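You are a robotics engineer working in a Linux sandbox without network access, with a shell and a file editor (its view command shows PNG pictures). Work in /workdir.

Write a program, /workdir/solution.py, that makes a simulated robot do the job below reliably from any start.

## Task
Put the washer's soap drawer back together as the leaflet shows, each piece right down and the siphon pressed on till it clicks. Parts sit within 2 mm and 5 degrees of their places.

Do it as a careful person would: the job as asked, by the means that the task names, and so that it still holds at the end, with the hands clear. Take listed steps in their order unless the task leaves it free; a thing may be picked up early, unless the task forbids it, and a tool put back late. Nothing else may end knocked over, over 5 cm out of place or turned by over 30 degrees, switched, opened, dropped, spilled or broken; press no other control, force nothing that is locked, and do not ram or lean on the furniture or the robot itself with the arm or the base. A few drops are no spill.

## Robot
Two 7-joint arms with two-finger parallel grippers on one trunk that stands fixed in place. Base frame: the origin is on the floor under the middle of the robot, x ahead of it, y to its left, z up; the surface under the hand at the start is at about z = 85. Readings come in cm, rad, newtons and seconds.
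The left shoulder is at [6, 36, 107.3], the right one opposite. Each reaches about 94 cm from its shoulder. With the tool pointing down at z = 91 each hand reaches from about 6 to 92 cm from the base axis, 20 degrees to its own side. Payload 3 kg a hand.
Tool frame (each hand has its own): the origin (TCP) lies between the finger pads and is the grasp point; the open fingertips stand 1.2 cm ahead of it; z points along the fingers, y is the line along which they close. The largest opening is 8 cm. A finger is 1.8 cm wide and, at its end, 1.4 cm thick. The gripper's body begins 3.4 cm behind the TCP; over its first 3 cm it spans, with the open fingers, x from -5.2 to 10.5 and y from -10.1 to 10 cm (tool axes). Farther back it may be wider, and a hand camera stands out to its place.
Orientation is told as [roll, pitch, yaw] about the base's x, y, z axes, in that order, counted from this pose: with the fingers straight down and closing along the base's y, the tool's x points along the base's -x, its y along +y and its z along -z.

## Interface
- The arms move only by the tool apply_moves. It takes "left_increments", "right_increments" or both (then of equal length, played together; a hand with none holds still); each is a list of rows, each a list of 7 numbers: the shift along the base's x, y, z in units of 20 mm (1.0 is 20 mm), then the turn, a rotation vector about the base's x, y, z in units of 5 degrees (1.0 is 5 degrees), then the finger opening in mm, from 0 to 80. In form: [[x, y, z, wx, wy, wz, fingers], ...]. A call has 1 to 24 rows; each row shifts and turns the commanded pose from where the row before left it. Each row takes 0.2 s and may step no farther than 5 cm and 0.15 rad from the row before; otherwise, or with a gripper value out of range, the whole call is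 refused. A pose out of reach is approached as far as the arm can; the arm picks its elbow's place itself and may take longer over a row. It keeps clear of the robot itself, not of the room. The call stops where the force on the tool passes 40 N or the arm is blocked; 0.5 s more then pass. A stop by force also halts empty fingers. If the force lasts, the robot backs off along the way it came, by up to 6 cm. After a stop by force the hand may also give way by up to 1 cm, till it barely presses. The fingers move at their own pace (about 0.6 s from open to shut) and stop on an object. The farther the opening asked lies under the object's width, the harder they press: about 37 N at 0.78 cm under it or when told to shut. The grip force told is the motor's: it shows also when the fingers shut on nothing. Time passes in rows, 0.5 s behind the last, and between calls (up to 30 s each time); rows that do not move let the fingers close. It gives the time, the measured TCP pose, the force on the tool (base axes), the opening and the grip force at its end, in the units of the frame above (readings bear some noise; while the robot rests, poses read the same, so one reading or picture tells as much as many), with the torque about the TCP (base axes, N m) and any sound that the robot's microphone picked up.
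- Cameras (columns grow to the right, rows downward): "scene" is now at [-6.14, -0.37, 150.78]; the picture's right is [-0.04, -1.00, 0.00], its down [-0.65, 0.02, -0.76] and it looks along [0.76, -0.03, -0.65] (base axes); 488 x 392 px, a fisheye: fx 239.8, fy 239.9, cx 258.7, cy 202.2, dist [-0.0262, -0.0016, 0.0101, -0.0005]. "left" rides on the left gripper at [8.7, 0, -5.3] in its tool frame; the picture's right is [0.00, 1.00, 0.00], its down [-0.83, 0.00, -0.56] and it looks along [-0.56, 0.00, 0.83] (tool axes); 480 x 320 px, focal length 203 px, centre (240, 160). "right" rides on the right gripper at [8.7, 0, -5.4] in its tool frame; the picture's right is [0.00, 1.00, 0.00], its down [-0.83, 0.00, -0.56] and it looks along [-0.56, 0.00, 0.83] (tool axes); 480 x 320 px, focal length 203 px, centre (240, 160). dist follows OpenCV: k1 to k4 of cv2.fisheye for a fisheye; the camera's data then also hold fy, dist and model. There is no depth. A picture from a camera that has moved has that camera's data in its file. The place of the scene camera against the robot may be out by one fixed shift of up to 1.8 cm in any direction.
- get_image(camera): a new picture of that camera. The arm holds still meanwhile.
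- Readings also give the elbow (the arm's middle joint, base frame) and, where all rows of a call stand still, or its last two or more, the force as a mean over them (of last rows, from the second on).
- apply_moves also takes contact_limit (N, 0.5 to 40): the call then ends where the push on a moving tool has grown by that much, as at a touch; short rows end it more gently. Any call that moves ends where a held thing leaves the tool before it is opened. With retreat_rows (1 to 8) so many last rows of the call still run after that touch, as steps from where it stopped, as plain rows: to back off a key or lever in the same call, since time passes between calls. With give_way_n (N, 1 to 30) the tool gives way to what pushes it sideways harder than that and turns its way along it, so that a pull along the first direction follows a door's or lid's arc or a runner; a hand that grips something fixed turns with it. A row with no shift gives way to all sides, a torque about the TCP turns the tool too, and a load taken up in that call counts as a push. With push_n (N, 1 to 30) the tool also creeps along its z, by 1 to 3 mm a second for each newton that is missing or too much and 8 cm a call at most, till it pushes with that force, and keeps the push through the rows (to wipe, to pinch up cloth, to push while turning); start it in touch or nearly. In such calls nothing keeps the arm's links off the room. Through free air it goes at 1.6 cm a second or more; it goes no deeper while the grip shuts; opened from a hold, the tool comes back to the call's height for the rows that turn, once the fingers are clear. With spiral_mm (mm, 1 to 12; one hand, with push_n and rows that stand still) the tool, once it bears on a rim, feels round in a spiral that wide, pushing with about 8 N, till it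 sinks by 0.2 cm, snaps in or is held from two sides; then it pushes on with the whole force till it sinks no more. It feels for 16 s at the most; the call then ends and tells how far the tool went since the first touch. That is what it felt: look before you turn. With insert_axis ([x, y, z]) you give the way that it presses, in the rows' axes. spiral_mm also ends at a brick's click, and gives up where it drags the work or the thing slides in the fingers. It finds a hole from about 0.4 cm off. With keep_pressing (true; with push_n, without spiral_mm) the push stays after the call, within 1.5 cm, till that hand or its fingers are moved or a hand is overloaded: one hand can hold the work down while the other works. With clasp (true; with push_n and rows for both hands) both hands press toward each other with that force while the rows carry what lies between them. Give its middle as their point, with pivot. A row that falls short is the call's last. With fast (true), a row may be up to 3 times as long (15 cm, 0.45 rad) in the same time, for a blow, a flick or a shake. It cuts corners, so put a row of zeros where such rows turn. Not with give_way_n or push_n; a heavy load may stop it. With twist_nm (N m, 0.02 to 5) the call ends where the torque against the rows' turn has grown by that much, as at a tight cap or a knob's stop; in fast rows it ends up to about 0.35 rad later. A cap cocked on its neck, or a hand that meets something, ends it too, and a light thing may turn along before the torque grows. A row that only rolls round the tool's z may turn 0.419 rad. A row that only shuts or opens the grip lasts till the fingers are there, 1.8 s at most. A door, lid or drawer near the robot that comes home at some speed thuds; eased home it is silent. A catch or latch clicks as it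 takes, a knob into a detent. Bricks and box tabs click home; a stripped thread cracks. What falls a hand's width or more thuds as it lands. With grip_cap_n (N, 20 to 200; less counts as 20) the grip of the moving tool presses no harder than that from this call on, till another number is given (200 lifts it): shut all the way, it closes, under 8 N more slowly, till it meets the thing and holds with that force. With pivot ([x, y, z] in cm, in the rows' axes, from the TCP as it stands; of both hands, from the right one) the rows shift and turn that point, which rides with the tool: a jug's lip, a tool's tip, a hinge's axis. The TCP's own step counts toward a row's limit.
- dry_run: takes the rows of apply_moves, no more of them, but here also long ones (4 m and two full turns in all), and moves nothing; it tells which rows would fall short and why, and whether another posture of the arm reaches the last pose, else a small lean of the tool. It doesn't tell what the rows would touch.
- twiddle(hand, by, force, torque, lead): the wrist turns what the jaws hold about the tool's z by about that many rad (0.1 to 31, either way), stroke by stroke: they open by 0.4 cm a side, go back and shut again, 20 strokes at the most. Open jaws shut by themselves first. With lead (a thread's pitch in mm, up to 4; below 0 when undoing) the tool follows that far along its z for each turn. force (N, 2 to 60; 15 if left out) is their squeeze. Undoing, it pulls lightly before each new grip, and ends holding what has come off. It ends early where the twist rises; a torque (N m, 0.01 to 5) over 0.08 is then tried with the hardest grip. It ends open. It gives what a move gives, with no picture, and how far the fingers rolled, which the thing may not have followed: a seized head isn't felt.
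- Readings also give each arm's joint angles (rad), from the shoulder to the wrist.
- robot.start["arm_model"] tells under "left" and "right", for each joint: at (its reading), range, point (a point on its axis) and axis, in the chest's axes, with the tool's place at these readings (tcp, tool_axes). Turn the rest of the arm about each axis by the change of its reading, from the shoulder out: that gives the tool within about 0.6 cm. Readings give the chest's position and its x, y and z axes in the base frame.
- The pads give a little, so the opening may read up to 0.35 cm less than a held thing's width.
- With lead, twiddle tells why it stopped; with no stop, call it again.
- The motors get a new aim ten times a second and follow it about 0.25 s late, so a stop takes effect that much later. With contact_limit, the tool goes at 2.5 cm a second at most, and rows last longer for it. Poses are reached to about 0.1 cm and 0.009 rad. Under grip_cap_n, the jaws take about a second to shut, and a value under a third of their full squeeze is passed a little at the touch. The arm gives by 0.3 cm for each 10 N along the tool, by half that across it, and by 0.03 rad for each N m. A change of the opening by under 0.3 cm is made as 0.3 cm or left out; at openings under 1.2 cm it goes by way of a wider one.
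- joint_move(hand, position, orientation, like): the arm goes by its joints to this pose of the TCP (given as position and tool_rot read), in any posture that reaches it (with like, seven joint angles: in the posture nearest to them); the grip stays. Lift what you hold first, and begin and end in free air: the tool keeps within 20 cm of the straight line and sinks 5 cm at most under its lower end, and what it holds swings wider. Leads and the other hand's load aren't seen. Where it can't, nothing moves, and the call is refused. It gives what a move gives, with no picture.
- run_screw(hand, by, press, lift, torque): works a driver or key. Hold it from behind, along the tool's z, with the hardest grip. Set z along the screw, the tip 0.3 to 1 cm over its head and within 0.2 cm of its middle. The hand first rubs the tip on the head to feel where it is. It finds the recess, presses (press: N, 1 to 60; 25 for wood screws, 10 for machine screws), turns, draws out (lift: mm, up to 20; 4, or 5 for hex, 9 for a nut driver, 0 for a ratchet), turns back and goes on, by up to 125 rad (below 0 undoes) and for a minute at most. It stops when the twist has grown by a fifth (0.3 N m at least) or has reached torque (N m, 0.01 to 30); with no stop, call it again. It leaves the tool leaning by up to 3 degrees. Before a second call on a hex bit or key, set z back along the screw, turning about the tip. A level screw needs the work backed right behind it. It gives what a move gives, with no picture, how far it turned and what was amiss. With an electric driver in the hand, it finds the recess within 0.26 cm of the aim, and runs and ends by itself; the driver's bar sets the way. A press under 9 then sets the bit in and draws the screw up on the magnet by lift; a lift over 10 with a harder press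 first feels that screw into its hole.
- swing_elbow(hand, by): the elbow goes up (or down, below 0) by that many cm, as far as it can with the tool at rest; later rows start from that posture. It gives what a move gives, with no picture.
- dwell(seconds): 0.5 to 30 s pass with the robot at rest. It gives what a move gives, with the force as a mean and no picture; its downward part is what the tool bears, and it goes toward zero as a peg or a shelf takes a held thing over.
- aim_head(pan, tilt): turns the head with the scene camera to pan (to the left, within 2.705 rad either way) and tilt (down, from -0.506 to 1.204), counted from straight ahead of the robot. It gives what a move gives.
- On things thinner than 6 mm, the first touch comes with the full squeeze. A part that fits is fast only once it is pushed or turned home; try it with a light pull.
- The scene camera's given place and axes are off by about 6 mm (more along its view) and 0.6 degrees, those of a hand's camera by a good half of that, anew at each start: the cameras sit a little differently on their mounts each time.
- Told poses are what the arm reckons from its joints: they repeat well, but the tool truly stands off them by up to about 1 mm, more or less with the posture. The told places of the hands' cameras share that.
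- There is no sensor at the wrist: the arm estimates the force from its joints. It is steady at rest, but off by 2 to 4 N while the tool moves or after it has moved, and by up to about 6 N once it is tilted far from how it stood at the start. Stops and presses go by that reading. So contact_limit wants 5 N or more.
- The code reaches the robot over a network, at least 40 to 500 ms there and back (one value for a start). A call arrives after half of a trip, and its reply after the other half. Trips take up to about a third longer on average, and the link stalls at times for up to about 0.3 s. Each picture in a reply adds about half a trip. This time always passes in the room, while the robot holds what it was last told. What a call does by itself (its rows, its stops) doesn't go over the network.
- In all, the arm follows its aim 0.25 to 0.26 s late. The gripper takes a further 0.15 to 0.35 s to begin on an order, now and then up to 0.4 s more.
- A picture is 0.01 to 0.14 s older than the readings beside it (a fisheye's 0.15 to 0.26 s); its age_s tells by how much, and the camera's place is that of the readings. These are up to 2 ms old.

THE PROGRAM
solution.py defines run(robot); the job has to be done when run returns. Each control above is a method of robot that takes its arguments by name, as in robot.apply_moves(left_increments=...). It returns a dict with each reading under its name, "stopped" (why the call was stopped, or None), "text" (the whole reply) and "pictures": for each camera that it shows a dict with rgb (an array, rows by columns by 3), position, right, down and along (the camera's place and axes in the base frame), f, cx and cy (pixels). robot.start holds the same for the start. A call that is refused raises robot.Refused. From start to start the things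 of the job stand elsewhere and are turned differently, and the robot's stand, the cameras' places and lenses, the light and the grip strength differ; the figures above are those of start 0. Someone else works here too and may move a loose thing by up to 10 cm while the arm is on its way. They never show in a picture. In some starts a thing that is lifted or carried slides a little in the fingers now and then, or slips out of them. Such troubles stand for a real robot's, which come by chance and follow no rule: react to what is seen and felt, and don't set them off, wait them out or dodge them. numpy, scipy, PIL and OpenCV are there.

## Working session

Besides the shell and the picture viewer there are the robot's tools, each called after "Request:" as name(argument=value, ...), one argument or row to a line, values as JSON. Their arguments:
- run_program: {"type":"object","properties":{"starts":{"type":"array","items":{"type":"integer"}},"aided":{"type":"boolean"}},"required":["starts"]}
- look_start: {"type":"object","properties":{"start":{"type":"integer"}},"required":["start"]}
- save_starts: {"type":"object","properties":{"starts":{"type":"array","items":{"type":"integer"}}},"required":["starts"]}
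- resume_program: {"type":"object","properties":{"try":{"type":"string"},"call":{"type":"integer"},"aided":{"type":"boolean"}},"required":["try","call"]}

Start 0 reads:
time: 0.0
left_position: [54.91, 20.82, 111.68]
left_tool_rot: [0.0, 0.0, 0.0]
left_force: [0.0, 0.0, 0.0]
left_torque: [0.0, 0.0, 0.0]
left_finger_gap: 8.01
left_grip_force: 0.0
left_joint angles: [0.199, -0.14, 0.098, 2.108, 0.014, 1.169, 0.29]
left_elbow: [9.48, 34.5, 139.7]
right_position: [54.85, -21.23, 118.74]
right_tool_rot: [0.0, 0.0, 0.0]
right_force: [0.0, 0.0, 0.0]
right_torque: [0.0, 0.0, 0.0]
right_finger_gap: 8.01
right_grip_force: 0.1
right_joint angles: [0.194, -0.164, 0.093, 1.957, 0.016, 1.349, 0.281]
right_elbow: [8.69, -34.69, 139.8]
chest position: [0.01, 0.01, 107.31]
chest axes: [[1.0, -0.0002, 0.0], [0.0002, 1.0, 0.0], [0.0, 0.0, 1.0]]
head pan, tilt: [-0.037, 0.709]
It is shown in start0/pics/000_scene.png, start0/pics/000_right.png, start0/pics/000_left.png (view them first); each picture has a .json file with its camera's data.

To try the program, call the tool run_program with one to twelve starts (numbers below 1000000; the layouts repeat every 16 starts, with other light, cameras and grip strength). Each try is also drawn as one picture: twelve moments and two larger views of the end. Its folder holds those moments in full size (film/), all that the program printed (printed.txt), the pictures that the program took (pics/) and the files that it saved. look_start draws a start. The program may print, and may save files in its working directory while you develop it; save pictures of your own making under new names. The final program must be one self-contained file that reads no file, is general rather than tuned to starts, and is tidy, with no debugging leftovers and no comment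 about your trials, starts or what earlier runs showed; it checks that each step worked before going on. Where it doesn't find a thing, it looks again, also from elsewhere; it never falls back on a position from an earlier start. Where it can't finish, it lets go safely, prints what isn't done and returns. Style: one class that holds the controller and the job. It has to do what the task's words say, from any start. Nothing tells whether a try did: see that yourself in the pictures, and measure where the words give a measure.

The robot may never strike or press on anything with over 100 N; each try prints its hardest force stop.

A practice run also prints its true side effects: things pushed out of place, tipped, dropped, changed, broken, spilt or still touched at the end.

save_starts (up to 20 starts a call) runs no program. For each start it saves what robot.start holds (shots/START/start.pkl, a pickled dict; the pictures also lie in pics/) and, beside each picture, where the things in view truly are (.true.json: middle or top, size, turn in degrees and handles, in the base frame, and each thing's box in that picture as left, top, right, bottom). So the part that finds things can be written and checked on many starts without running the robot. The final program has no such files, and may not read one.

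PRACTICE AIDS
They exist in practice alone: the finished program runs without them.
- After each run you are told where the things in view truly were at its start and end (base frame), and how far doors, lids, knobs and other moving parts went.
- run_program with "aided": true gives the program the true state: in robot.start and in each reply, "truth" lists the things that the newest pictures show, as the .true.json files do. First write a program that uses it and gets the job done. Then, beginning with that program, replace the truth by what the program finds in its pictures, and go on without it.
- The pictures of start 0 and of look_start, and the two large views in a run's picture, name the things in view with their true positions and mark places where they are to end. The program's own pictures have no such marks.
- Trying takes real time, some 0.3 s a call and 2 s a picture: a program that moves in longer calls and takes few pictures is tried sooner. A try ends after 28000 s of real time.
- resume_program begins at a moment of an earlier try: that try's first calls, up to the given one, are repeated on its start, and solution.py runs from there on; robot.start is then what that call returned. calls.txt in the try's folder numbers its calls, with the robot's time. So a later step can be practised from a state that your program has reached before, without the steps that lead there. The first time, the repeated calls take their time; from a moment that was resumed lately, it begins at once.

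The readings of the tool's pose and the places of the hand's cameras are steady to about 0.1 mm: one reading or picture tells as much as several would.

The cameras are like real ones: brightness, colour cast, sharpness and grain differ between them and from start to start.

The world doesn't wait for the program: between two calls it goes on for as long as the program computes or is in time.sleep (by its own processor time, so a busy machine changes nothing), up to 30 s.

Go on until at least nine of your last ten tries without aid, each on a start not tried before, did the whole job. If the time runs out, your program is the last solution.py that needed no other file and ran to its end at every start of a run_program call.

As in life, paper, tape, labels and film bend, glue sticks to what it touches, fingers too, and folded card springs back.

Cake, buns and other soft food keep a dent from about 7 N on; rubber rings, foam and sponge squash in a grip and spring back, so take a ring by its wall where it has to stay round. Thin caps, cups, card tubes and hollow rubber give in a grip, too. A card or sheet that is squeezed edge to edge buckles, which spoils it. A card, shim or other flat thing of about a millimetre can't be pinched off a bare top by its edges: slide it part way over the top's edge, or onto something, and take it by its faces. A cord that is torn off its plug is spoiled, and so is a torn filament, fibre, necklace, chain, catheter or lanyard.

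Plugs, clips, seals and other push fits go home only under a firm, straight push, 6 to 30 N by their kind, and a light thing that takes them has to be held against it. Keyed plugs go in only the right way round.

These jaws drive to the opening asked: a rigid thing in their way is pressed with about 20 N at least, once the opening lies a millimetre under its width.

```bash
cd /workdir; ls -laR . | head -50; for f in start0/pics/*.json; do echo $f; cat $f; echo; done; nproc; free -g; python3 -c "import numpy, scipy, cv2, PIL; print(numpy.__version__, scipy.__version__, cv2.__version__, PIL.__version__)"; python3 --version
```

```text
.:
total 16
drwxr-xr-x  4 agent agent 4096 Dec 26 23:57 .
drwxr-xr-x 22 root  root  4096 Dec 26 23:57 ..
drwxr-xr-x  2 agent agent 4096 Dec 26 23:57 pics
drwxr-xr-x  3 agent agent 4096 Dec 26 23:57 start0

./pics:
total 8
drwxr-xr-x 2 agent agent 4096 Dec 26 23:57 .
drwxr-xr-x 4 agent agent 4096 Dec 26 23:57 ..

./start0:
total 12
drwxr-xr-x 3 agent agent 4096 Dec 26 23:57 .
drwxr-xr-x 4 agent agent 4096 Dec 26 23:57 ..
drwxr-xr-x 2 agent agent 4096 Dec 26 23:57 pics

./start0/pics:
total 808
drwxr-xr-x 2 agent agent   4096 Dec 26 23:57 .
drwxr-xr-x 3 agent agent   4096 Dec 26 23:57 ..
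-rw-r--r-- 1 agent agent    193 Jan  1  1970 000_left.json
-rw-r--r-- 1 agent agent 247109 Jan  1  1970 000_left.png
-rw-r--r-- 1 agent agent    194 Jan  1  1970 000_right.json
-rw-r--r-- 1 agent agent 235997 Jan  1  1970 000_right.png
-rw-r--r-- 1 agent agent    275 Jan  1  1970 000_scene.json
-rw-r--r-- 1 agent agent 316433 Jan  1  1970 000_scene.png
start0/pics/000_left.json
{"position": [46.35, 20.89, 117.09], "right": [-0.0009, 1.0, 0.0004], "down": [0.8271, 0.0005, 0.5622], "along": [0.5622, 0.0008, -0.8271], "f": 203.0, "cx": 240.0, "cy": 160.0, "age_s": 0.046}
start0/pics/000_right.json
{"position": [46.27, -21.28, 124.02], "right": [-0.0005, 1.0, 0.0003], "down": [0.8277, 0.0002, 0.5613], "along": [0.5613, 0.0005, -0.8277], "f": 203.0, "cx": 240.0, "cy": 160.0, "age_s": 0.048}
start0/pics/000_scene.json
{"position": [-6.14, -0.37, 150.78], "right": [-0.0367, -0.9993, 0.0], "down": [-0.6508, 0.0239, -0.7588], "along": [0.7583, -0.0279, -0.6513], "f": 239.8, "cx": 258.7, "cy": 202.2, "fy": 239.9, "dist": [-0.0262, -0.0016, 0.0101, -0.0005], "model": "fisheye", "age_s": 0.234}
2
               total        used        free      shared  buff/cache   available
Mem:               3           0           3           0           0           3
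Swap:              0           0           0
2.3.5 1.16.1 4.12.0 12.3.0
Python 3.13.15
```

View /workdir/start0/pics/000_scene.png

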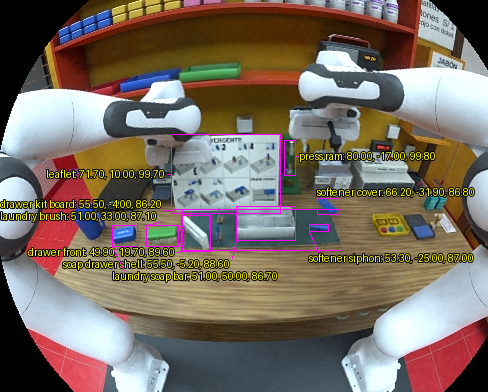

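View /workdir/start0/pics/000_right.png

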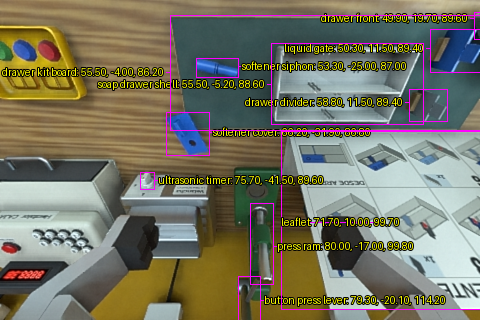

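View /workdir/start0/pics/000_left.png

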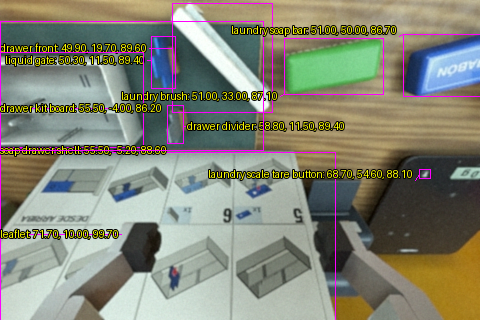

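Request:
save_starts(
  starts=[0,1,2,3,4,5,6,7,8,9,10,11,12,13,14,15],
)

```text
shots/0: start.pkl, pics/000_scene.true.json, pics/000_right.true.json, pics/000_left.true.json
shots/1: start.pkl, pics/000_scene.true.json, pics/000_right.true.json, pics/000_left.true.json
shots/2: start.pkl, pics/000_scene.true.json, pics/000_right.true.json, pics/000_left.true.json
shots/3: start.pkl, pics/000_scene.true.json, pics/000_right.true.json, pics/000_left.true.json
shots/4: start.pkl, pics/000_scene.true.json, pics/000_right.true.json, pics/000_left.true.json
shots/5: start.pkl, pics/000_scene.true.json, pics/000_right.true.json, pics/000_left.true.json
shots/6: start.pkl, pics/000_scene.true.json, pics/000_right.true.json, pics/000_left.true.json
shots/7: start.pkl, pics/000_scene.true.json, pics/000_right.true.json, pics/000_left.true.json
shots/8: start.pkl, pics/000_scene.true.json, pics/000_right.true.json, pics/000_left.true.json
shots/9: start.pkl, pics/000_scene.true.json, pics/000_right.true.json, pics/000_left.true.json
shots/10: start.pkl, pics/000_scene.true.json, pics/000_right.true.json, pics/000_left.true.json
shots/11: start.pkl, pics/000_scene.true.json, pics/000_right.true.json, pics/000_left.true.json
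shots/12: start.pkl, pics/000_scene.true.json, pics/000_right.true.json, pics/000_left.true.json
shots/13: start.pkl, pics/000_scene.true.json, pics/000_right.true.json, pics/000_left.true.json
shots/14: start.pkl, pics/000_scene.true.json, pics/000_right.true.json, pics/000_left.true.json
shots/15: start.pkl, pics/000_scene.true.json, pics/000_right.true.json, pics/000_left.true.json
```

```bash
cd /workdir; ls shots/0 shots/0/pics; cat shots/0/pics/000_scene.true.json; echo; cat shots/0/pics/000_right.true.json; echo; python3 -c "
import pickle
s=pickle.load(open('shots/0/start.pkl','rb'))
for k,v in s.items():
    if k=='pictures':
        for c,p in v.items(): print(c,{a:(b.shape if a=='rgb' else b) for a,b in p.items()})
    else: print(k,repr(v))
"
```

```text
shots/0:
pics
start.pkl

shots/0/pics:
000_left.json
000_left.png
000_left.true.json
000_right.json
000_right.png
000_right.true.json
000_scene.json
000_scene.png
000_scene.true.json
{"time_s": 0.0, "things": [{"name": "liquid gate", "centre": [50.3, 11.5, 89.4], "size": [0.3, 5.5, 6.6], "yaw": -90.0, "tilt": 0, "foot_top_z": [86.1, 92.7]}, {"name": "drawer divider", "centre": [58.8, 11.5, 89.4], "size": [0.3, 4.4, 6.6], "yaw": -90.0, "tilt": 0, "foot_top_z": [86.1, 92.7]}, {"name": "softener cover", "centre": [66.2, -31.9, 86.8], "size": [9.5, 5.1, 2.5], "yaw": 20.0, "tilt": 13, "foot_top_z": [84.9, 88.8], "box": [317, 198, 339, 214]}, {"name": "drawer front", "centre": [49.9, 19.7, 89.6], "size": [2.3, 13.6, 7.0], "yaw": 135.0, "tilt": 0, "foot_top_z": [86.1, 93.1], "box": [181, 215, 210, 251]}, {"name": "softener siphon", "centre": [53.3, -25.0, 87.0], "size": [1.8, 1.8, 6.8], "yaw": 168.0, "tilt": 90, "foot_top_z": [85.9, 88.0], "box": [309, 224, 328, 231]}, {"name": "button press lever", "centre": [79.3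, -20.1, 114.2], "handles": [[71.7, -20.1, 120.0]], "moves": "turns", "axis": [0.0, -1.0, 0.0], "pivot": [91.5, -20.1, 104.0], "now": -0.0, "shut_open": [0.0, 45.0]}, {"name": "leaflet", "centre": [71.7, 10.0, 99.7], "size": [42.0, 12.1, 29.5], "yaw": -90.0, "tilt": 0, "foot_top_z": [85.0, 114.5], "box": [171, 134, 280, 213]}, {"name": "laundry brush", "centre": [51.0, 33.0, 87.1], "size": [12.0, 5.0, 4.2], "yaw": -80.0, "tilt": 0, "foot_top_z": [85.0, 89.2], "box": [146, 225, 178, 246]}, {"name": "press ram", "centre": [80.0, -17.0, 99.8], "moves": "slides", "axis": [0.0, 0.0, -1.0], "now": -0.0, "shut_open": [0.0, 5.2], "box": [284, 140, 295, 175]}, {"name": "soap drawer shell", "centre": [55.5, -5.2, 88.6], "size": [20.0, 12.2, 5.0], "yaw": -90.0, "tilt": 0, "foot_top_z": [86.1, 91.1], "box": [236, 206, 295, 240]}, {"name": "drawer kit board", "centre": [55.5, -4.0, 86.2], "size": [56.0, 19.0, 2.5], "yaw": -90.0, "tilt": 0, "foot_top_z": [85.0, 87.5], "box": [182, 209, 341, 250]}, {"name": "laundry soap bar", "centre": [51.0, 50.0, 86.7], "size": [9.5, 5.8, 3.4], "yaw": -75.0, "tilt": 0, "foot_top_z": [85.0, 88.4], "box": [112, 225, 137, 246]}, {"name": "ultrasonic timer", "centre": [75.7, -41.5, 89.6], "handles": [[75.0, -41.5, 89.6]], "moves": "turns", "axis": [1.0, 0.0, 0.0], "pivot": [77.0, -41.5, 89.6], "now": 0.0, "shut_open": [0.0, 270.0]}, {"name": "laundry scale tare button", "centre": [68.7, 54.6, 88.1], "handles": [[68.7, 54.6, 88.3]], "moves": "slides", "axis": [0.0, 0.0, -1.0], "now": -0.0, "shut_open": [0.0, 0.2]}]}
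{"time_s": 0.0, "things": [{"name": "liquid gate", "centre": [50.3, 11.5, 89.4], "size": [0.3, 5.5, 6.6], "yaw": -90.0, "tilt": 0, "foot_top_z": [86.1, 92.7], "box": [430, 29, 480, 72]}, {"name": "drawer divider", "centre": [58.8, 11.5, 89.4], "size": [0.3, 4.4, 6.6], "yaw": -90.0, "tilt": 0, "foot_top_z": [86.1, 92.7], "box": [409, 89, 447, 121]}, {"name": "softener cover", "centre": [66.2, -31.9, 86.8], "size": [9.5, 5.1, 2.5], "yaw": 20.0, "tilt": 13, "foot_top_z": [84.9, 88.8], "box": [166, 112, 209, 155]}, {"name": "drawer front", "centre": [49.9, 19.7, 89.6], "size": [2.3, 13.6, 7.0], "yaw": 135.0, "tilt": 0, "foot_top_z": [86.1, 93.1], "box": [474, 12, 480, 39]}, {"name": "softener siphon", "centre": [53.3, -25.0, 87.0], "size": [1.8, 1.8, 6.8], "yaw": 168.0, "tilt": 90, "foot_top_z": [85.9, 88.0], "box": [196, 58, 238, 77]}, {"name": "button press lever", "centre": [79.3, -20.1, 114.2], "handles": [[71.7, -20.1, 120.0]], "moves": "turns", "axis": [0.0, -1.0, 0.0], "pivot": [91.5, -20.1, 104.0], "now": -0.0, "shut_open": [0.0, 45.0], "box": [238, 276, 260, 320]}, {"name": "leaflet", "centre": [71.7, 10.0, 99.7], "size": [42.0, 12.1, 29.5], "yaw": -90.0, "tilt": 0, "foot_top_z": [85.0, 114.5], "box": [281, 131, 480, 309]}, {"name": "laundry brush", "centre": [51.0, 33.0, 87.1], "size": [12.0, 5.0, 4.2], "yaw": -80.0, "tilt": 0, "foot_top_z": [85.0, 89.2]}, {"name": "press ram", "centre": [80.0, -17.0, 99.8], "moves": "slides", "axis": [0.0, 0.0, -1.0], "now": -0.0, "shut_open": [0.0, 5.2], "box": [250, 203, 273, 284]}, {"name": "soap drawer shell", "centre": [55.5, -5.2, 88.6], "size": [20.0, 12.2, 5.0], "yaw": -90.0, "tilt": 0, "foot_top_z": [86.1, 91.1], "box": [271, 42, 423, 124]}, {"name": "drawer kit board", "centre": [55.5, -4.0, 86.2], "size": [56.0, 19.0, 2.5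], "yaw": -90.0, "tilt": 0, "foot_top_z": [85.0, 87.5], "box": [170, 15, 480, 130]}, {"name": "laundry soap bar", "centre": [51.0, 50.0, 86.7], "size": [9.5, 5.8, 3.4], "yaw": -75.0, "tilt": 0, "foot_top_z": [85.0, 88.4]}, {"name": "ultrasonic timer", "centre": [75.7, -41.5, 89.6], "handles": [[75.0, -41.5, 89.6]], "moves": "turns", "axis": [1.0, 0.0, 0.0], "pivot": [77.0, -41.5, 89.6], "now": 0.0, "shut_open": [0.0, 270.0], "box": [140, 172, 154, 189]}, {"name": "laundry scale tare button", "centre": [68.7, 54.6, 88.1], "handles": [[68.7, 54.6, 88.3]], "moves": "slides", "axis": [0.0, 0.0, -1.0], "now": -0.0, "shut_open": [0.0, 0.2]}]}
stopped None
text 'time: 0.0\nleft_position: [54.91, 20.82, 111.68]\nleft_tool_rot: [0.0, 0.0, 0.0]\nleft_force: [0.0, 0.0, 0.0]\nleft_torque: [0.0, 0.0, 0.0]\nleft_finger_gap: 8.01\nleft_grip_force: 0.0\nleft_joint angles: [0.199, -0.14, 0.098, 2.108, 0.014, 1.169, 0.29]\nleft_elbow: [9.48, 34.5, 139.7]\nright_position: [54.85, -21.23, 118.74]\nright_tool_rot: [0.0, 0.0, 0.0]\nright_force: [0.0, 0.0, 0.0]\nright_torque: [0.0, 0.0, 0.0]\nright_finger_gap: 8.01\nright_grip_force: 0.1\nright_joint angles: [0.194, -0.164, 0.093, 1.957, 0.016, 1.349, 0.281]\nright_elbow: [8.69, -34.69, 139.8]\nchest position: [0.01, 0.01, 107.31]\nchest axes: [[1.0, -0.0002, 0.0], [0.0002, 1.0, 0.0], [0.0, 0.0, 1.0]]\nhead pan, tilt: [-0.037, 0.709]'
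time 0.0
left_position [54.91, 20.82, 111.68]
left_tool_rot [0.0, 0.0, 0.0]
left_force [0.0, 0.0, 0.0]
left_torque [0.0, 0.0, 0.0]
left_finger_gap 8.01
left_grip_force 0.0
left_joint angles [0.199, -0.14, 0.098, 2.108, 0.014, 1.169, 0.29]
left_elbow [9.48, 34.5, 139.7]
right_position [54.85, -21.23, 118.74]
right_tool_rot [0.0, 0.0, 0.0]
right_force [0.0, 0.0, 0.0]
right_torque [0.0, 0.0, 0.0]
right_finger_gap 8.01
right_grip_force 0.1
right_joint angles [0.194, -0.164, 0.093, 1.957, 0.016, 1.349, 0.281]
right_elbow [8.69, -34.69, 139.8]
chest position [0.01, 0.01, 107.31]
chest axes [[1.0, -0.0002, 0.0], [0.0002, 1.0, 0.0], [0.0, 0.0, 1.0]]
head pan, tilt [-0.037, 0.709]
scene {'position': array([ -6.14,  -0.37, 150.78]), 'right': array([-0.0367, -0.9993,  0.    ]), 'down': array([-0.6508,  0.0239, -0.7588]), 'along': array([ 0.7583, -0.0279, -0.6513]), 'f': 239.8, 'cx': 258.7, 'cy': 202.2, 'fy': 239.9, 'dist': array([-0.0262, -0.0016,  0.0101, -0.0005]), 'model': 'fisheye', 'age_s': 0.234, 'rgb': (392, 488, 3)}
right {'position': array([ 46.27, -21.28, 124.02]), 'right': array([-5.e-04,  1.e+00,  3.e-04]), 'down': array([8.277e-01, 2.000e-04, 5.613e-01]), 'along': array([ 5.613e-01,  5.000e-04, -8.277e-01]), 'f': 203.0, 'cx': 240.0, 'cy': 160.0, 'age_s': 0.048, 'rgb': (320, 480, 3)}
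left {'position': array([ 46.35,  20.89, 117.09]), 'right': array([-9.e-04,  1.e+00,  4.e-04]), 'down': array([8.271e-01, 5.000e-04, 5.622e-01]), 'along': array([ 5.622e-01,  8.000e-04, -8.271e-01]), 'f': 203.0, 'cx': 240.0, 'cy': 160.0, 'age_s': 0.046, 'rgb': (320, 480, 3)}
arm_model {'left': {'at': [0.19879, -0.13893, 0.09756, 2.10906, 0.01431, 1.17007, 0.29007], 'range': [[-2.86234, 2.86234], [-1.72788, 1.72788], [-2.86234, 2.86234], [0.10472, 3.03687], [-2.86234, 2.86234], [-0.57596, 3.12414], [-3.64774, 2.07694]], 'point': [[6.0, 36.0, 0.0], [6.0, 36.0, 0.0], [1.71, 36.86, 31.3], [9.52, 34.47, 32.43], [46.46, 23.33, 25.08], [46.46, 23.33, 25.08], [54.91, 20.82, 14.39]], 'axis': [[0.0, 0.0, -1.0], [0.1974, 0.9803, 0.0], [0.1357, -0.0273, -0.9904], [0.2911, 0.9566, 0.0135], [-0.8827, 0.2631, 0.3893], [0.2858, 0.9583, 0.0002], [-0.0008, 0.0, 1.0]], 'slides': [False, False, False, False, False, False, False], 'tcp': [54.91, 20.82, 4.39], 'tool_axes': [[-1.0, -0.0002, -0.0008], [-0.0002, 1.0, 0.0], [0.0008, 0.0, -1.0]]}, 'right': {'at': [0.19356, -0.16476, 0.09233, 1.95669, 0.01571, 1.34931, 0.28135], 'range': [[-2.86234, 2.86234], [-1.72788, 1.72788], [-2.86234, 2.86234], [0.10472, 3.03687], [-2.86234, 2.86234], [-0.57596, 3.12414], [-3.64774, 2.07694]], 'point': [[6.0, -36.0, 0.0], [6.0, -36.0, 0.0], [0.91, -37.0, 31.17], [8.72, -34.69, 32.52], [46.42, -23.67, 32.12], [46.42, -23.67, 32.12], [54.87, -21.23, 21.42]], 'axis': [[0.0, 0.0, 1.0], [-0.1923, 0.9813, 0.0], [-0.161, -0.0315, 0.9865], [-0.2807, 0.9597, -0.0151], [0.9372, 0.2707, -0.2199], [-0.2774, 0.9608, 0.0002], [-0.0002, 0.0002, -1.0]], 'slides': [False, False, False, False, False, False, False], 'tcp': [54.87, -21.23, 11.42], 'tool_axes': [[-1.0, 0.0003, 0.0002], [0.0003, 1.0, 0.0002], [-0.0002, 0.0002, -1.0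]]}}
```

```bash
cd /workdir; cat > truth_table.py <<'E'
import json,glob,pickle,sys
names=['drawer kit board','soap drawer shell','drawer front','liquid gate','drawer divider','softener siphon','softener cover','leaflet']
for s in map(int,sys.argv[1:]):
    T={}
    for c in ['scene','left','right']:
        for t in json.load(open(f'shots/{s}/pics/000_{c}.true.json'))['things']:
            T.setdefault(t['name'],t)
    st=pickle.load(open(f'shots/{s}/start.pkl','rb'))
    print('==',s,st['left_position'],st['right_position'],st['left_tool_rot'],st['head pan, tilt'],st['chest position'])
    for n in names:
        t=T.get(n)
        if t: print('  ',n,t['centre'],t['size'],t['yaw'],t['tilt'],t['foot_top_z'])
    print('   others',[(n,T[n]['centre'][:2]) for n in T if n not in names])
E
python3 truth_table.py 0 1 2 3 4 5 6 7 8 9 10 11 12 13 14 15
```

```text
== 0 [54.91, 20.82, 111.68] [54.85, -21.23, 118.74] [0.0, 0.0, 0.0] [-0.037, 0.709] [0.01, 0.01, 107.31]
   drawer kit board [55.5, -4.0, 86.2] [56.0, 19.0, 2.5] -90.0 0 [85.0, 87.5]
   soap drawer shell [55.5, -5.2, 88.6] [20.0, 12.2, 5.0] -90.0 0 [86.1, 91.1]
   drawer front [49.9, 19.7, 89.6] [2.3, 13.6, 7.0] 135.0 0 [86.1, 93.1]
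   liquid gate [50.3, 11.5, 89.4] [0.3, 5.5, 6.6] -90.0 0 [86.1, 92.7]
   drawer divider [58.8, 11.5, 89.4] [0.3, 4.4, 6.6] -90.0 0 [86.1, 92.7]
   softener siphon [53.3, -25.0, 87.0] [1.8, 1.8, 6.8] 168.0 90 [85.9, 88.0]
   softener cover [66.2, -31.9, 86.8] [9.5, 5.1, 2.5] 20.0 13 [84.9, 88.8]
   leaflet [71.7, 10.0, 99.7] [42.0, 12.1, 29.5] -90.0 0 [85.0, 114.5]
   others [('button press lever', [79.3, -20.1]), ('laundry brush', [51.0, 33.0]), ('press ram', [80.0, -17.0]), ('laundry soap bar', [51.0, 50.0]), ('ultrasonic timer', [75.7, -41.5]), ('laundry scale tare button', [68.7, 54.6])]
== 1 [45.7, 26.84, 114.88] [65.36, -17.8, 119.59] [0.0, 0.0, 0.0] [0.098, 0.62] [-0.01, -0.0, 107.3]
   drawer kit board [80.5, 6.0, 86.2] [56.0, 19.0, 2.5] -90.0 0 [85.0, 87.5]
   soap drawer shell [80.5, 4.8, 88.6] [20.0, 12.2, 5.0] -90.0 0 [86.1, 91.1]
   drawer front [81.3, 28.7, 89.6] [2.3, 13.6, 7.0] -49.0 0 [86.1, 93.1]
   liquid gate [75.3, 21.5, 89.4] [0.3, 5.5, 6.6] -90.0 0 [86.1, 92.7]
   drawer divider [83.8, 21.5, 89.4] [0.3, 4.4, 6.6] -90.0 0 [86.1, 92.7]
   softener siphon [81.5, -20.8, 87.0] [1.8, 1.8, 6.8] 6.0 90 [86.1, 87.9]
   softener cover [75.2, -11.9, 87.3] [9.5, 5.1, 2.5] -46.0 0 [86.1, 88.6]
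   others [('button press lever', [104.3, -10.1]), ('button blank', [76.0, -43.0]), ('laundry brush', [76.0, 43.0])]
== 2 [55.34, 33.49, 121.42] [47.43, -10.21, 121.34] [0.0, 0.002, 0.0] [0.065, 0.628] [0.0, -0.01, 107.31]
   soap drawer shell [70.5, 4.8, 88.6] [20.0, 12.2, 5.0] -90.0 0 [86.1, 91.1]
   drawer front [72.5, 28.9, 89.6] [2.3, 13.6, 7.0] -56.0 0 [86.1, 93.1]
   liquid gate [65.3, 21.5, 89.4] [0.3, 5.5, 6.6] -90.0 0 [86.1, 92.7]
   drawer divider [73.8, 21.5, 89.4] [0.3, 4.4, 6.6] -90.0 0 [86.1, 92.7]
   softener siphon [78.9, -4.5, 87.0] [1.8, 1.8, 6.8] 86.0 90 [86.1, 87.9]
   softener cover [64.1, -22.9, 87.2] [9.5, 5.1, 2.5] -51.0 13 [84.8, 89.5]
   leaflet [86.7, 20.0, 99.7] [42.0, 12.1, 29.5] -90.0 0 [85.0, 114.5]
   others [('laundry brush', [66.0, 43.0])]
== 3 [59.96, 16.69, 112.17] [62.27, -25.55, 121.51] [0.0, 0.0, -0.002] [-0.204, 0.84] [0.0, 0.01, 107.29]
   drawer kit board [70.5, -4.0, 86.2] [56.0, 19.0, 2.5] -90.0 0 [85.0, 87.5]
   soap drawer shell [70.5, -5.2, 88.6] [20.0, 12.2, 5.0] -90.0 0 [86.1, 91.1]
   drawer front [62.3, 20.7, 89.6] [2.3, 13.6, 7.0] -68.0 0 [86.1, 93.1]
   liquid gate [65.3, 11.5, 89.4] [0.3, 5.5, 6.6] -90.0 0 [86.1, 92.7]
   drawer divider [73.8, 11.5, 89.4] [0.3, 4.4, 6.6] -90.0 0 [86.1, 92.7]
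   softener siphon [87.3, -27.5, 85.9] [1.8, 1.8, 6.8] -11.0 90 [84.7, 87.1]
   softener cover [63.3, -31.2, 87.4] [9.5, 5.1, 2.5] 46.0 15 [84.9, 90.0]
   leaflet [86.7, 10.0, 99.7] [42.0, 12.1, 29.5] -90.0 0 [85.0, 114.5]
   others [('laundry brush', [66.0, 33.0]), ('button press lever', [94.3, -20.1]), ('press ram', [95.0, -17.0]), ('laundry soap bar', [66.0, 50.0])]
== 4 [66.68, 21.02, 114.15] [53.22, -32.5, 114.26] [0.0, 0.0, 0.0] [-0.14, 0.894] [0.01, -0.0, 107.28]
   drawer kit board [65.5, -9.0, 86.2] [56.0, 19.0, 2.5] -90.0 0 [85.0, 87.5]
   soap drawer shell [65.5, -10.2, 88.6] [20.0, 12.2, 5.0] -90.0 0 [86.1, 91.1]
   drawer front [54.7, 10.0, 89.4] [2.3, 13.6, 7.0] -86.0 8 [85.0, 93.9]
   liquid gate [60.3, 6.5, 89.4] [0.3, 5.5, 6.6] -90.0 0 [86.1, 92.7]
   drawer divider [68.8, 6.5, 89.4] [0.3, 4.4, 6.6] -90.0 0 [86.1, 92.7]
   softener siphon [73.6, -24.4, 87.0] [1.8, 1.8, 6.8] 134.0 90 [85.9, 88.0]
   softener cover [64.8, -35.1, 87.3] [9.5, 5.1, 2.5] -104.0 0 [86.1, 88.6]
   leaflet [81.7, 5.0, 99.7] [42.0, 12.1, 29.5] -90.0 0 [85.0, 114.5]
   others [('laundry brush', [61.0, 28.0]), ('print key', [91.0, 32.0]), ('button press lever', [89.3, -25.1]), ('laundry soap bar', [61.0, 45.0]), ('button blank', [61.0, -58.0]), ('laundry scale tare button', [78.7, 49.6]), ('belt buckle', [65.5, -59.0]), ('press ram', [90.0, -22.0])]
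== 5 [49.22, 30.94, 120.74] [61.45, -21.96, 114.82] [-0.002, 0.0, 0.0] [-0.091, 0.862] [0.0, -0.0, 107.3]
   drawer kit board [65.5, 6.0, 86.2] [56.0, 19.0, 2.5] -90.0 0 [85.0, 87.5]
   soap drawer shell [65.5, 4.8, 88.6] [20.0, 12.2, 5.0] -90.0 0 [86.1, 91.1]
   drawer front [60.0, 28.4, 89.6] [2.3, 13.6, 7.0] -104.0 0 [86.1, 93.1]
   liquid gate [60.3, 21.5, 89.4] [0.3, 5.5, 6.6] -90.0 0 [86.1, 92.7]
   drawer divider [68.8, 21.5, 89.4] [0.3, 4.4, 6.6] -90.0 0 [86.1, 92.7]
   softener siphon [67.7, -9.4, 87.0] [1.8, 1.8, 6.8] 64.0 90 [86.1, 87.9]
   softener cover [64.3, -22.2, 87.3] [9.5, 5.1, 2.5] -75.0 0 [86.1, 88.6]
   others [('button press lever', [89.3, -10.1]), ('press ram', [90.0, -7.0]), ('button blank', [61.0, -43.0]), ('ultrasonic timer', [85.7, -31.5]), ('belt buckle', [65.5, -44.0]), ('laundry brush', [61.0, 43.0]), ('button tray', [63.0, -47.0])]
== 6 [47.79, 21.65, 118.46] [54.58, -28.35, 119.59] [0.0, 0.0, 0.0] [-0.056, 0.658] [0.02, -0.0, 107.31]
   drawer kit board [70.5, -4.0, 86.2] [56.0, 19.0, 2.5] -90.0 0 [85.0, 87.5]
   soap drawer shell [70.5, -5.2, 88.6] [20.0, 12.2, 5.0] -90.0 0 [86.1, 91.1]
   drawer front [75.7, 21.7, 89.6] [2.3, 13.6, 7.0] 170.0 0 [86.1, 93.1]
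   liquid gate [65.3, 11.5, 89.4] [0.3, 5.5, 6.6] -90.0 0 [86.1, 92.7]
   drawer divider [73.8, 11.5, 89.4] [0.3, 4.4, 6.6] -90.0 0 [86.1, 92.7]
   softener siphon [85.5, -17.4, 85.9] [1.8, 1.8, 6.8] -129.0 90 [84.6, 87.2]
   softener cover [68.2, -31.3, 87.3] [9.5, 5.1, 2.5] -23.0 0 [86.1, 88.6]
   others [('laundry brush', [66.0, 33.0]), ('button press lever', [94.3, -20.1]), ('button blank', [66.0, -53.0])]
== 7 [48.31, 22.02, 113.49] [53.28, -15.89, 112.96] [0.0, 0.002, 0.0] [-0.213, 0.73] [-0.01, 0.0, 107.29]
   drawer kit board [70.5, 1.0, 86.2] [56.0, 19.0, 2.5] -90.0 0 [85.0, 87.5]
   soap drawer shell [70.5, -0.2, 88.6] [20.0, 12.2, 5.0] -90.0 0 [86.1, 91.1]
   drawer front [64.1, 23.8, 89.6] [2.3, 13.6, 7.0] 124.0 0 [86.1, 93.1]
   liquid gate [65.3, 16.5, 89.4] [0.3, 5.5, 6.6] -90.0 0 [86.1, 92.7]
   drawer divider [73.8, 16.5, 89.4] [0.3, 4.4, 6.6] -90.0 0 [86.1, 92.7]
   softener siphon [82.1, -19.3, 86.4] [1.8, 1.8, 6.8] 116.0 81 [84.9, 87.9]
   softener cover [72.5, -20.5, 87.3] [9.5, 5.1, 2.5] 12.0 0 [86.1, 88.6]
   leaflet [86.7, 15.0, 99.7] [42.0, 12.1, 29.5] -90.0 0 [85.0, 114.5]
   others [('laundry brush', [66.0, 38.0]), ('button blank', [66.0, -48.0]), ('press ram', [95.0, -12.0])]
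== 8 [57.87, 36.07, 117.02] [51.03, -16.24, 111.45] [0.0, 0.0, 0.002] [0.152, 0.663] [-0.01, 0.0, 107.29]
   drawer kit board [70.5, 6.0, 86.2] [56.0, 19.0, 2.5] -90.0 0 [85.0, 87.5]
   soap drawer shell [70.5, 4.8, 88.6] [20.0, 12.2, 5.0] -90.0 0 [86.1, 91.1]
   drawer front [70.0, 29.0, 89.6] [2.3, 13.6, 7.0] -64.0 0 [86.1, 93.1]
   liquid gate [65.3, 21.5, 89.4] [0.3, 5.5, 6.6] -90.0 0 [86.1, 92.7]
   drawer divider [73.8, 21.5, 89.4] [0.3, 4.4, 6.6] -90.0 0 [86.1, 92.7]
   softener siphon [79.5, -10.2, 87.0] [1.8, 1.8, 6.8] 102.0 90 [86.1, 87.9]
   softener cover [62.9, -12.3, 87.3] [9.5, 5.1, 2.5] -108.0 0 [86.1, 88.6]
   leaflet [86.7, 20.0, 99.7] [42.0, 12.1, 29.5] -90.0 0 [85.0, 114.5]
   others [('laundry brush', [66.0, 43.0]), ('laundry soap bar', [66.0, 60.0]), ('button blank', [66.0, -43.0]), ('belt buckle', [70.5, -44.0]), ('button tray', [68.0, -47.0]), ('button press lever', [94.3, -10.1])]
== 9 [57.0, 27.67, 119.23] [49.19, -18.79, 111.34] [0.0, 0.0, 0.0] [0.157, 0.874] [0.0, -0.01, 107.32]
   drawer kit board [70.5, 1.0, 86.2] [56.0, 19.0, 2.5] -90.0 0 [85.0, 87.5]
   soap drawer shell [70.5, -0.2, 88.6] [20.0, 12.2, 5.0] -90.0 0 [86.1, 91.1]
   drawer front [66.5, 25.3, 89.6] [2.3, 13.6, 7.0] -88.0 0 [86.1, 93.1]
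   liquid gate [65.3, 16.5, 89.4] [0.3, 5.5, 6.6] -90.0 0 [86.1, 92.7]
   drawer divider [73.8, 16.5, 89.4] [0.3, 4.4, 6.6] -90.0 0 [86.1, 92.7]
   softener siphon [61.4, -20.3, 87.0] [1.8, 1.8, 6.8] 110.0 90 [86.1, 87.9]
   softener cover [80.6, -19.7, 87.2] [9.5, 5.1, 2.5] 154.0 12 [84.9, 89.6]
   leaflet [86.7, 15.0, 99.7] [42.0, 12.1, 29.5] -90.0 0 [85.0, 114.5]
   others [('laundry brush', [66.0, 38.0]), ('button blank', [66.0, -48.0]), ('laundry soap bar', [66.0, 55.0])]
== 10 [48.72, 31.57, 112.93] [57.71, -23.72, 116.48] [0.003, 0.0, 0.0] [0.002, 0.784] [-0.01, 0.01, 107.32]
   soap drawer shell [65.5, 4.8, 88.6] [20.0, 12.2, 5.0] -90.0 0 [86.1, 91.1]
   drawer front [62.6, 26.1, 89.6] [2.3, 13.6, 7.0] 78.0 0 [86.1, 93.1]
   liquid gate [60.3, 21.5, 89.4] [0.3, 5.5, 6.6] -90.0 0 [86.1, 92.7]
   drawer divider [68.8, 21.5, 89.4] [0.3, 4.4, 6.6] -90.0 0 [86.1, 92.7]
   softener siphon [67.6, -16.4, 87.0] [1.8, 1.8, 6.8] -171.0 90 [86.1, 87.9]
   softener cover [57.0, -16.8, 87.3] [9.5, 5.1, 2.5] -136.0 0 [86.1, 88.6]
   leaflet [81.7, 20.0, 99.7] [42.0, 12.1, 29.5] -90.0 0 [85.0, 114.5]
   others [('laundry brush', [61.0, 43.0]), ('button press lever', [89.3, -10.1]), ('button blank', [61.0, -43.0]), ('belt buckle', [65.5, -44.0]), ('button tray', [63.0, -47.0]), ('ultrasonic timer', [85.7, -31.5]), ('press ram', [90.0, -7.0]), ('laundry soap bar', [61.0, 60.0])]
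== 11 [47.25, 25.75, 115.24] [54.35, -17.31, 115.39] [0.0, 0.0, 0.0] [-0.019, 0.705] [0.01, -0.0, 107.31]
   drawer kit board [60.5, 1.0, 86.2] [56.0, 19.0, 2.5] -90.0 0 [85.0, 87.5]
   soap drawer shell [60.5, -0.2, 88.6] [20.0, 12.2, 5.0] -90.0 0 [86.1, 91.1]
   drawer front [60.7, 21.8, 89.6] [2.3, 13.6, 7.0] -72.0 0 [86.1, 93.1]
   liquid gate [55.3, 16.5, 89.4] [0.3, 5.5, 6.6] -90.0 0 [86.1, 92.7]
   drawer divider [63.8, 16.5, 89.4] [0.3, 4.4, 6.6] -90.0 0 [86.1, 92.7]
   softener siphon [61.7, -25.1, 87.0] [1.8, 1.8, 6.8] -149.0 90 [86.1, 87.9]
   softener cover [54.7, -17.4, 87.3] [9.5, 5.1, 2.5] 178.0 0 [86.1, 88.6]
   leaflet [76.7, 15.0, 99.7] [42.0, 12.1, 29.5] -90.0 0 [85.0, 114.5]
   others [('button press lever', [84.3, -15.1]), ('laundry brush', [56.0, 38.0]), ('press ram', [85.0, -12.0]), ('ultrasonic timer', [80.7, -36.5]), ('laundry soap bar', [56.0, 55.0]), ('button blank', [56.0, -48.0]), ('belt buckle', [60.5, -49.0])]
== 12 [56.81, 25.89, 116.21] [54.09, -29.49, 117.46] [0.0, 0.0, 0.0] [-0.253, 0.754] [-0.0, 0.01, 107.28]
   drawer kit board [65.5, -4.0, 86.2] [56.0, 19.0, 2.5] -90.0 0 [85.0, 87.5]
   soap drawer shell [65.5, -5.2, 88.6] [20.0, 12.2, 5.0] -90.0 0 [86.1, 91.1]
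   drawer front [65.4, 8.4, 89.6] [2.3, 13.6, 7.0] -94.0 0 [86.1, 93.1]
   liquid gate [60.3, 11.5, 89.4] [0.3, 5.5, 6.6] -90.0 0 [86.1, 92.7]
   drawer divider [68.8, 11.5, 89.4] [0.3, 4.4, 6.6] -90.0 0 [86.1, 92.7]
   softener siphon [71.5, -18.6, 87.0] [1.8, 1.8, 6.8] -130.0 90 [86.1, 87.9]
   softener cover [62.3, -30.1, 87.3] [9.5, 5.1, 2.5] 41.0 0 [86.1, 88.6]
   leaflet [81.7, 10.0, 99.7] [42.0, 12.1, 29.5] -90.0 0 [85.0, 114.5]
   others [('laundry brush', [61.0, 33.0]), ('button press lever', [89.3, -20.1]), ('laundry soap bar', [61.0, 50.0]), ('button blank', [61.0, -53.0]), ('print key', [91.0, 37.0]), ('belt buckle', [65.5, -54.0]), ('press ram', [90.0, -17.0])]
== 13 [66.61, 20.71, 115.94] [57.42, -17.89, 114.78] [0.0, 0.0, 0.0] [-0.25, 0.784] [-0.01, -0.0, 107.3]
   drawer kit board [65.5, -4.0, 86.2] [56.0, 19.0, 2.5] -90.0 0 [85.0, 87.5]
   soap drawer shell [65.5, -5.2, 88.6] [20.0, 12.2, 5.0] -90.0 0 [86.1, 91.1]
   drawer front [69.3, 23.5, 89.6] [2.3, 13.6, 7.0] 6.0 0 [86.1, 93.1]
   liquid gate [60.3, 11.5, 89.4] [0.3, 5.5, 6.6] -90.0 0 [86.1, 92.7]
   drawer divider [68.8, 11.5, 89.4] [0.3, 4.4, 6.6] -90.0 0 [86.1, 92.7]
   softener siphon [74.6, -14.2, 87.0] [1.8, 1.8, 6.8] -18.0 90 [86.1, 87.9]
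   softener cover [58.2, -26.2, 87.3] [9.5, 5.1, 2.5] 95.0 0 [86.1, 88.6]
   leaflet [81.7, 10.0, 99.7] [42.0, 12.1, 29.5] -90.0 0 [85.0, 114.5]
   others [('laundry brush', [61.0, 33.0]), ('button press lever', [89.3, -20.1]), ('print key', [91.0, 37.0]), ('press ram', [90.0, -17.0]), ('laundry soap bar', [61.0, 50.0])]
== 14 [54.73, 20.71, 115.73] [63.6, -25.22, 119.98] [0.0, 0.0, -0.001] [-0.016, 0.634] [0.02, 0.0, 107.3]
   drawer kit board [70.5, -4.0, 86.2] [56.0, 19.0, 2.5] -90.0 0 [85.0, 87.5]
   soap drawer shell [70.5, -5.2, 88.6] [20.0, 12.2, 5.0] -90.0 0 [86.1, 91.1]
   drawer front [63.7, 18.2, 89.6] [2.3, 13.6, 7.0] 115.0 0 [86.1, 93.1]
   liquid gate [65.3, 11.5, 89.4] [0.3, 5.5, 6.6] -90.0 0 [86.1, 92.7]
   drawer divider [73.8, 11.5, 89.4] [0.3, 4.4, 6.6] -90.0 0 [86.1, 92.7]
   softener siphon [79.3, -26.2, 87.0] [1.8, 1.8, 6.8] 3.0 90 [86.1, 87.9]
   softener cover [62.9, -24.4, 87.3] [9.5, 5.1, 2.5] -111.0 0 [86.1, 88.6]
   leaflet [86.7, 10.0, 99.7] [42.0, 12.1, 29.5] -90.0 0 [85.0, 114.5]
   others [('button press lever', [94.3, -20.1]), ('laundry brush', [66.0, 33.0]), ('press ram', [95.0, -17.0]), ('laundry soap bar', [66.0, 50.0]), ('ultrasonic timer', [90.7, -41.5]), ('button blank', [66.0, -53.0])]
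== 15 [60.11, 32.84, 115.13] [51.03, -16.75, 120.05] [0.002, 0.0, 0.0] [-0.456, 0.728] [-0.01, 0.0, 107.3]
   drawer kit board [65.5, 1.0, 86.2] [56.0, 19.0, 2.5] -90.0 0 [85.0, 87.5]
   soap drawer shell [65.5, -0.2, 88.6] [20.0, 12.2, 5.0] -90.0 0 [86.1, 91.1]
   drawer front [61.4, 19.5, 89.6] [2.3, 13.6, 7.0] 92.0 0 [86.1, 93.1]
   liquid gate [60.3, 16.5, 89.4] [0.3, 5.5, 6.6] -90.0 0 [86.1, 92.7]
   drawer divider [68.8, 16.5, 89.4] [0.3, 4.4, 6.6] -90.0 0 [86.1, 92.7]
   softener siphon [60.9, -15.2, 87.0] [1.8, 1.8, 6.8] 130.0 90 [86.1, 87.9]
   softener cover [70.3, -27.7, 87.2] [9.5, 5.1, 2.5] -16.0 19 [84.8, 89.6]
   leaflet [81.7, 15.0, 99.7] [42.0, 12.1, 29.5] -90.0 0 [85.0, 114.5]
   others [('laundry brush', [61.0, 38.0]), ('laundry soap bar', [61.0, 55.0]), ('print key', [91.0, 42.0]), ('button press lever', [89.3, -15.1]), ('printer switch', [91.3, 48.0]), ('laundry scale tare button', [78.7, 59.6]), ('press ram', [90.0, -12.0])]
```

```bash
cd /workdir; mkdir -p v; python3 -c "
import pickle,numpy as np,cv2
ims=[pickle.load(open(f'shots/{s}/start.pkl','rb'))['pictures']['scene']['rgb'] for s in range(16)]
for k in range(2):
  g=np.vstack([np.hstack([cv2.resize(im[100:300,100:400],None,fx=2,fy=2,interpolation=cv2.INTER_CUBIC) for im in ims[k*8+r*2:k*8+r*2+2]]) for r in range(4)])
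  cv2.imwrite(f'v/scenes{k}.png',g[...,::-1])
"
```

```text
(no output)
```

View /workdir/v/scenes0.png

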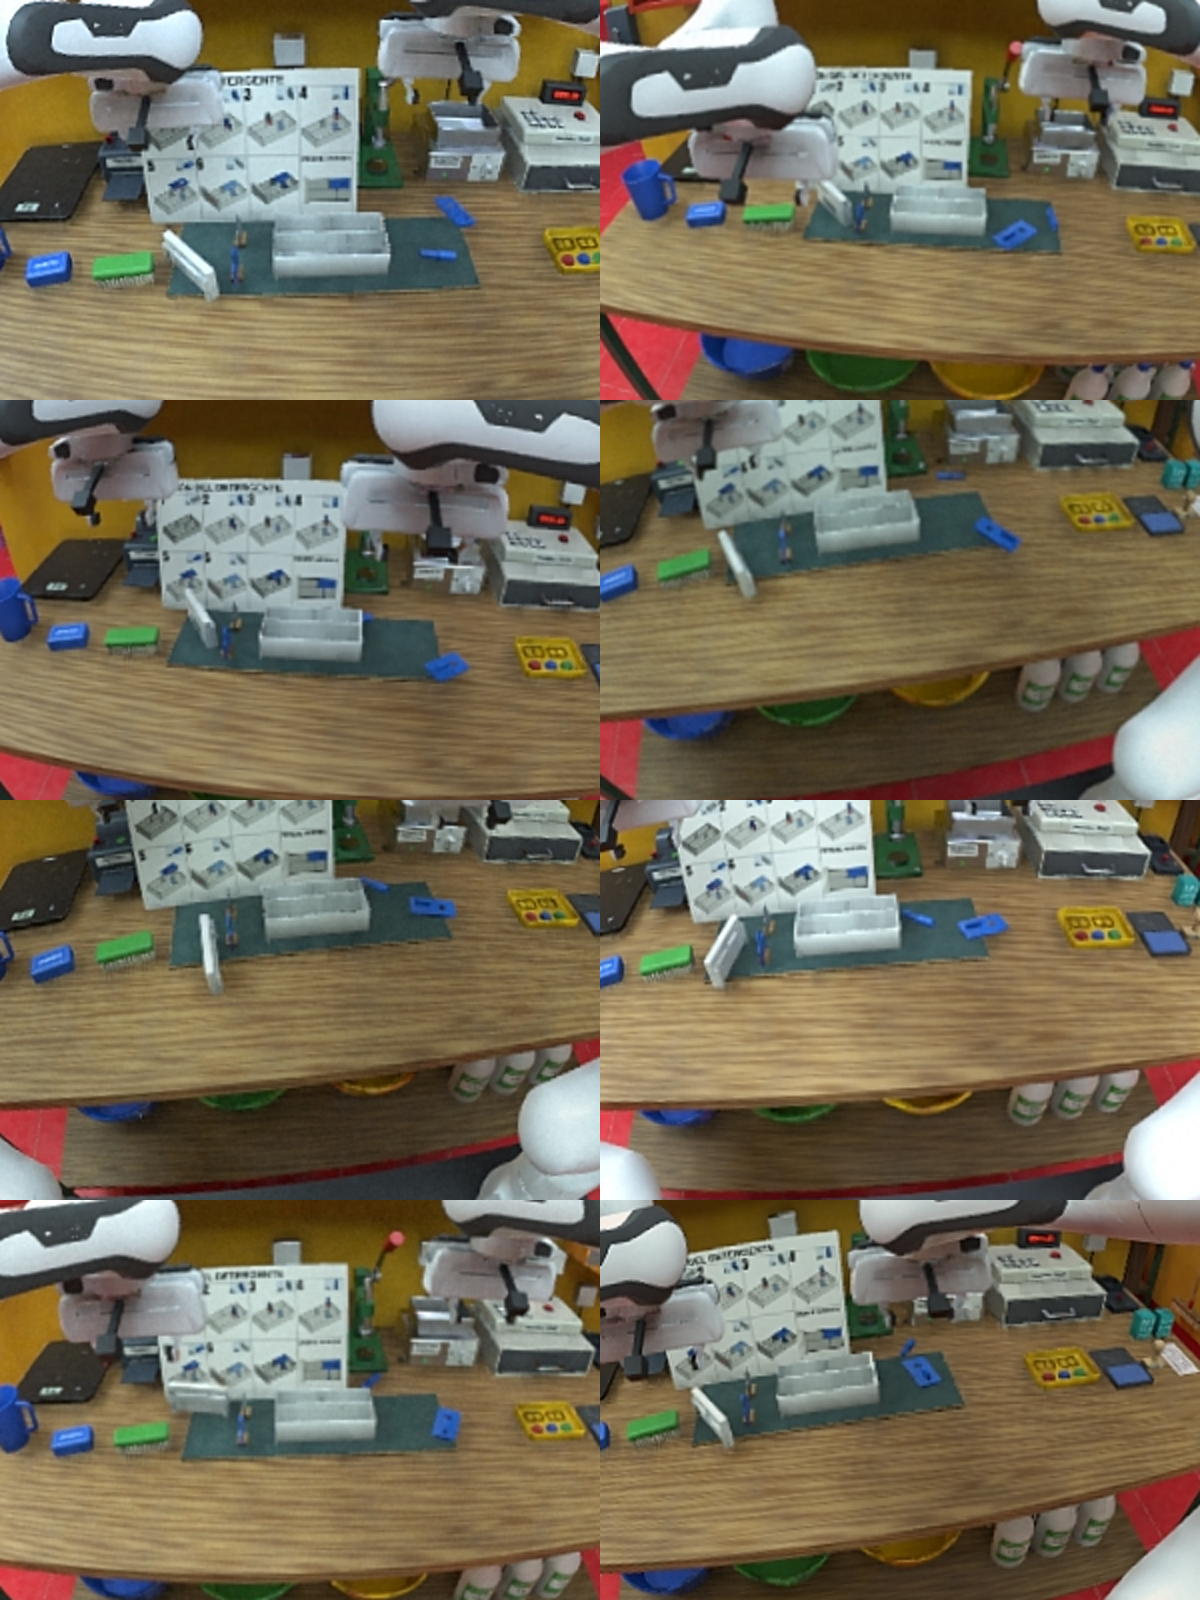

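Request:
look_start(
  start=11,
)

```text
time: 0.0
left_position: [47.25, 25.75, 115.24]
left_tool_rot: [0.0, 0.0, 0.0]
left_force: [0.0, 0.0, 0.0]
left_torque: [0.0, 0.0, 0.0]
left_finger_gap: 8.01
left_grip_force: 0.0
left_joint angles: [0.086, -0.426, 0.136, 2.295, 0.059, 1.271, 0.192]
left_elbow: [0.32, 35.4, 139.51]
right_position: [54.35, -17.31, 115.39]
right_tool_rot: [0.0, 0.001, 0.002]
right_force: [0.0, 0.0, 0.0]
right_torque: [0.0, 0.0, 0.0]
right_finger_gap: 8.01
right_grip_force: 0.1
right_joint angles: [0.262, -0.134, 0.101, 2.009, 0.014, 1.269, 0.356]
right_elbow: [9.59, -34.21, 139.71]
chest position: [0.01, -0.0, 107.31]
chest axes: [[1.0, 0.0, 0.0], [0.0, 1.0, 0.0], [0.0, 0.0, 1.0]]
head pan, tilt: [-0.019, 0.705]
pictures: runs/002_start11/pics/000_scene.png, runs/002_start11/pics/000_right.png, runs/002_start11/pics/000_left.png
```

```bash
cd /workdir; python3 -c "
import cv2,numpy as np
ims=[cv2.imread(f'runs/002_start11/pics/000_{c}.png') for c in ['scene','right','left']]
print([i.shape for i in ims])
g=np.vstack([cv2.resize(i,None,fx=2,fy=2,interpolation=cv2.INTER_CUBIC) for i in ims[1:]])
cv2.imwrite('v/a.png',g)
"; ls runs/*
```

```text
[(392, 488, 3), (320, 480, 3), (320, 480, 3)]
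pics
```

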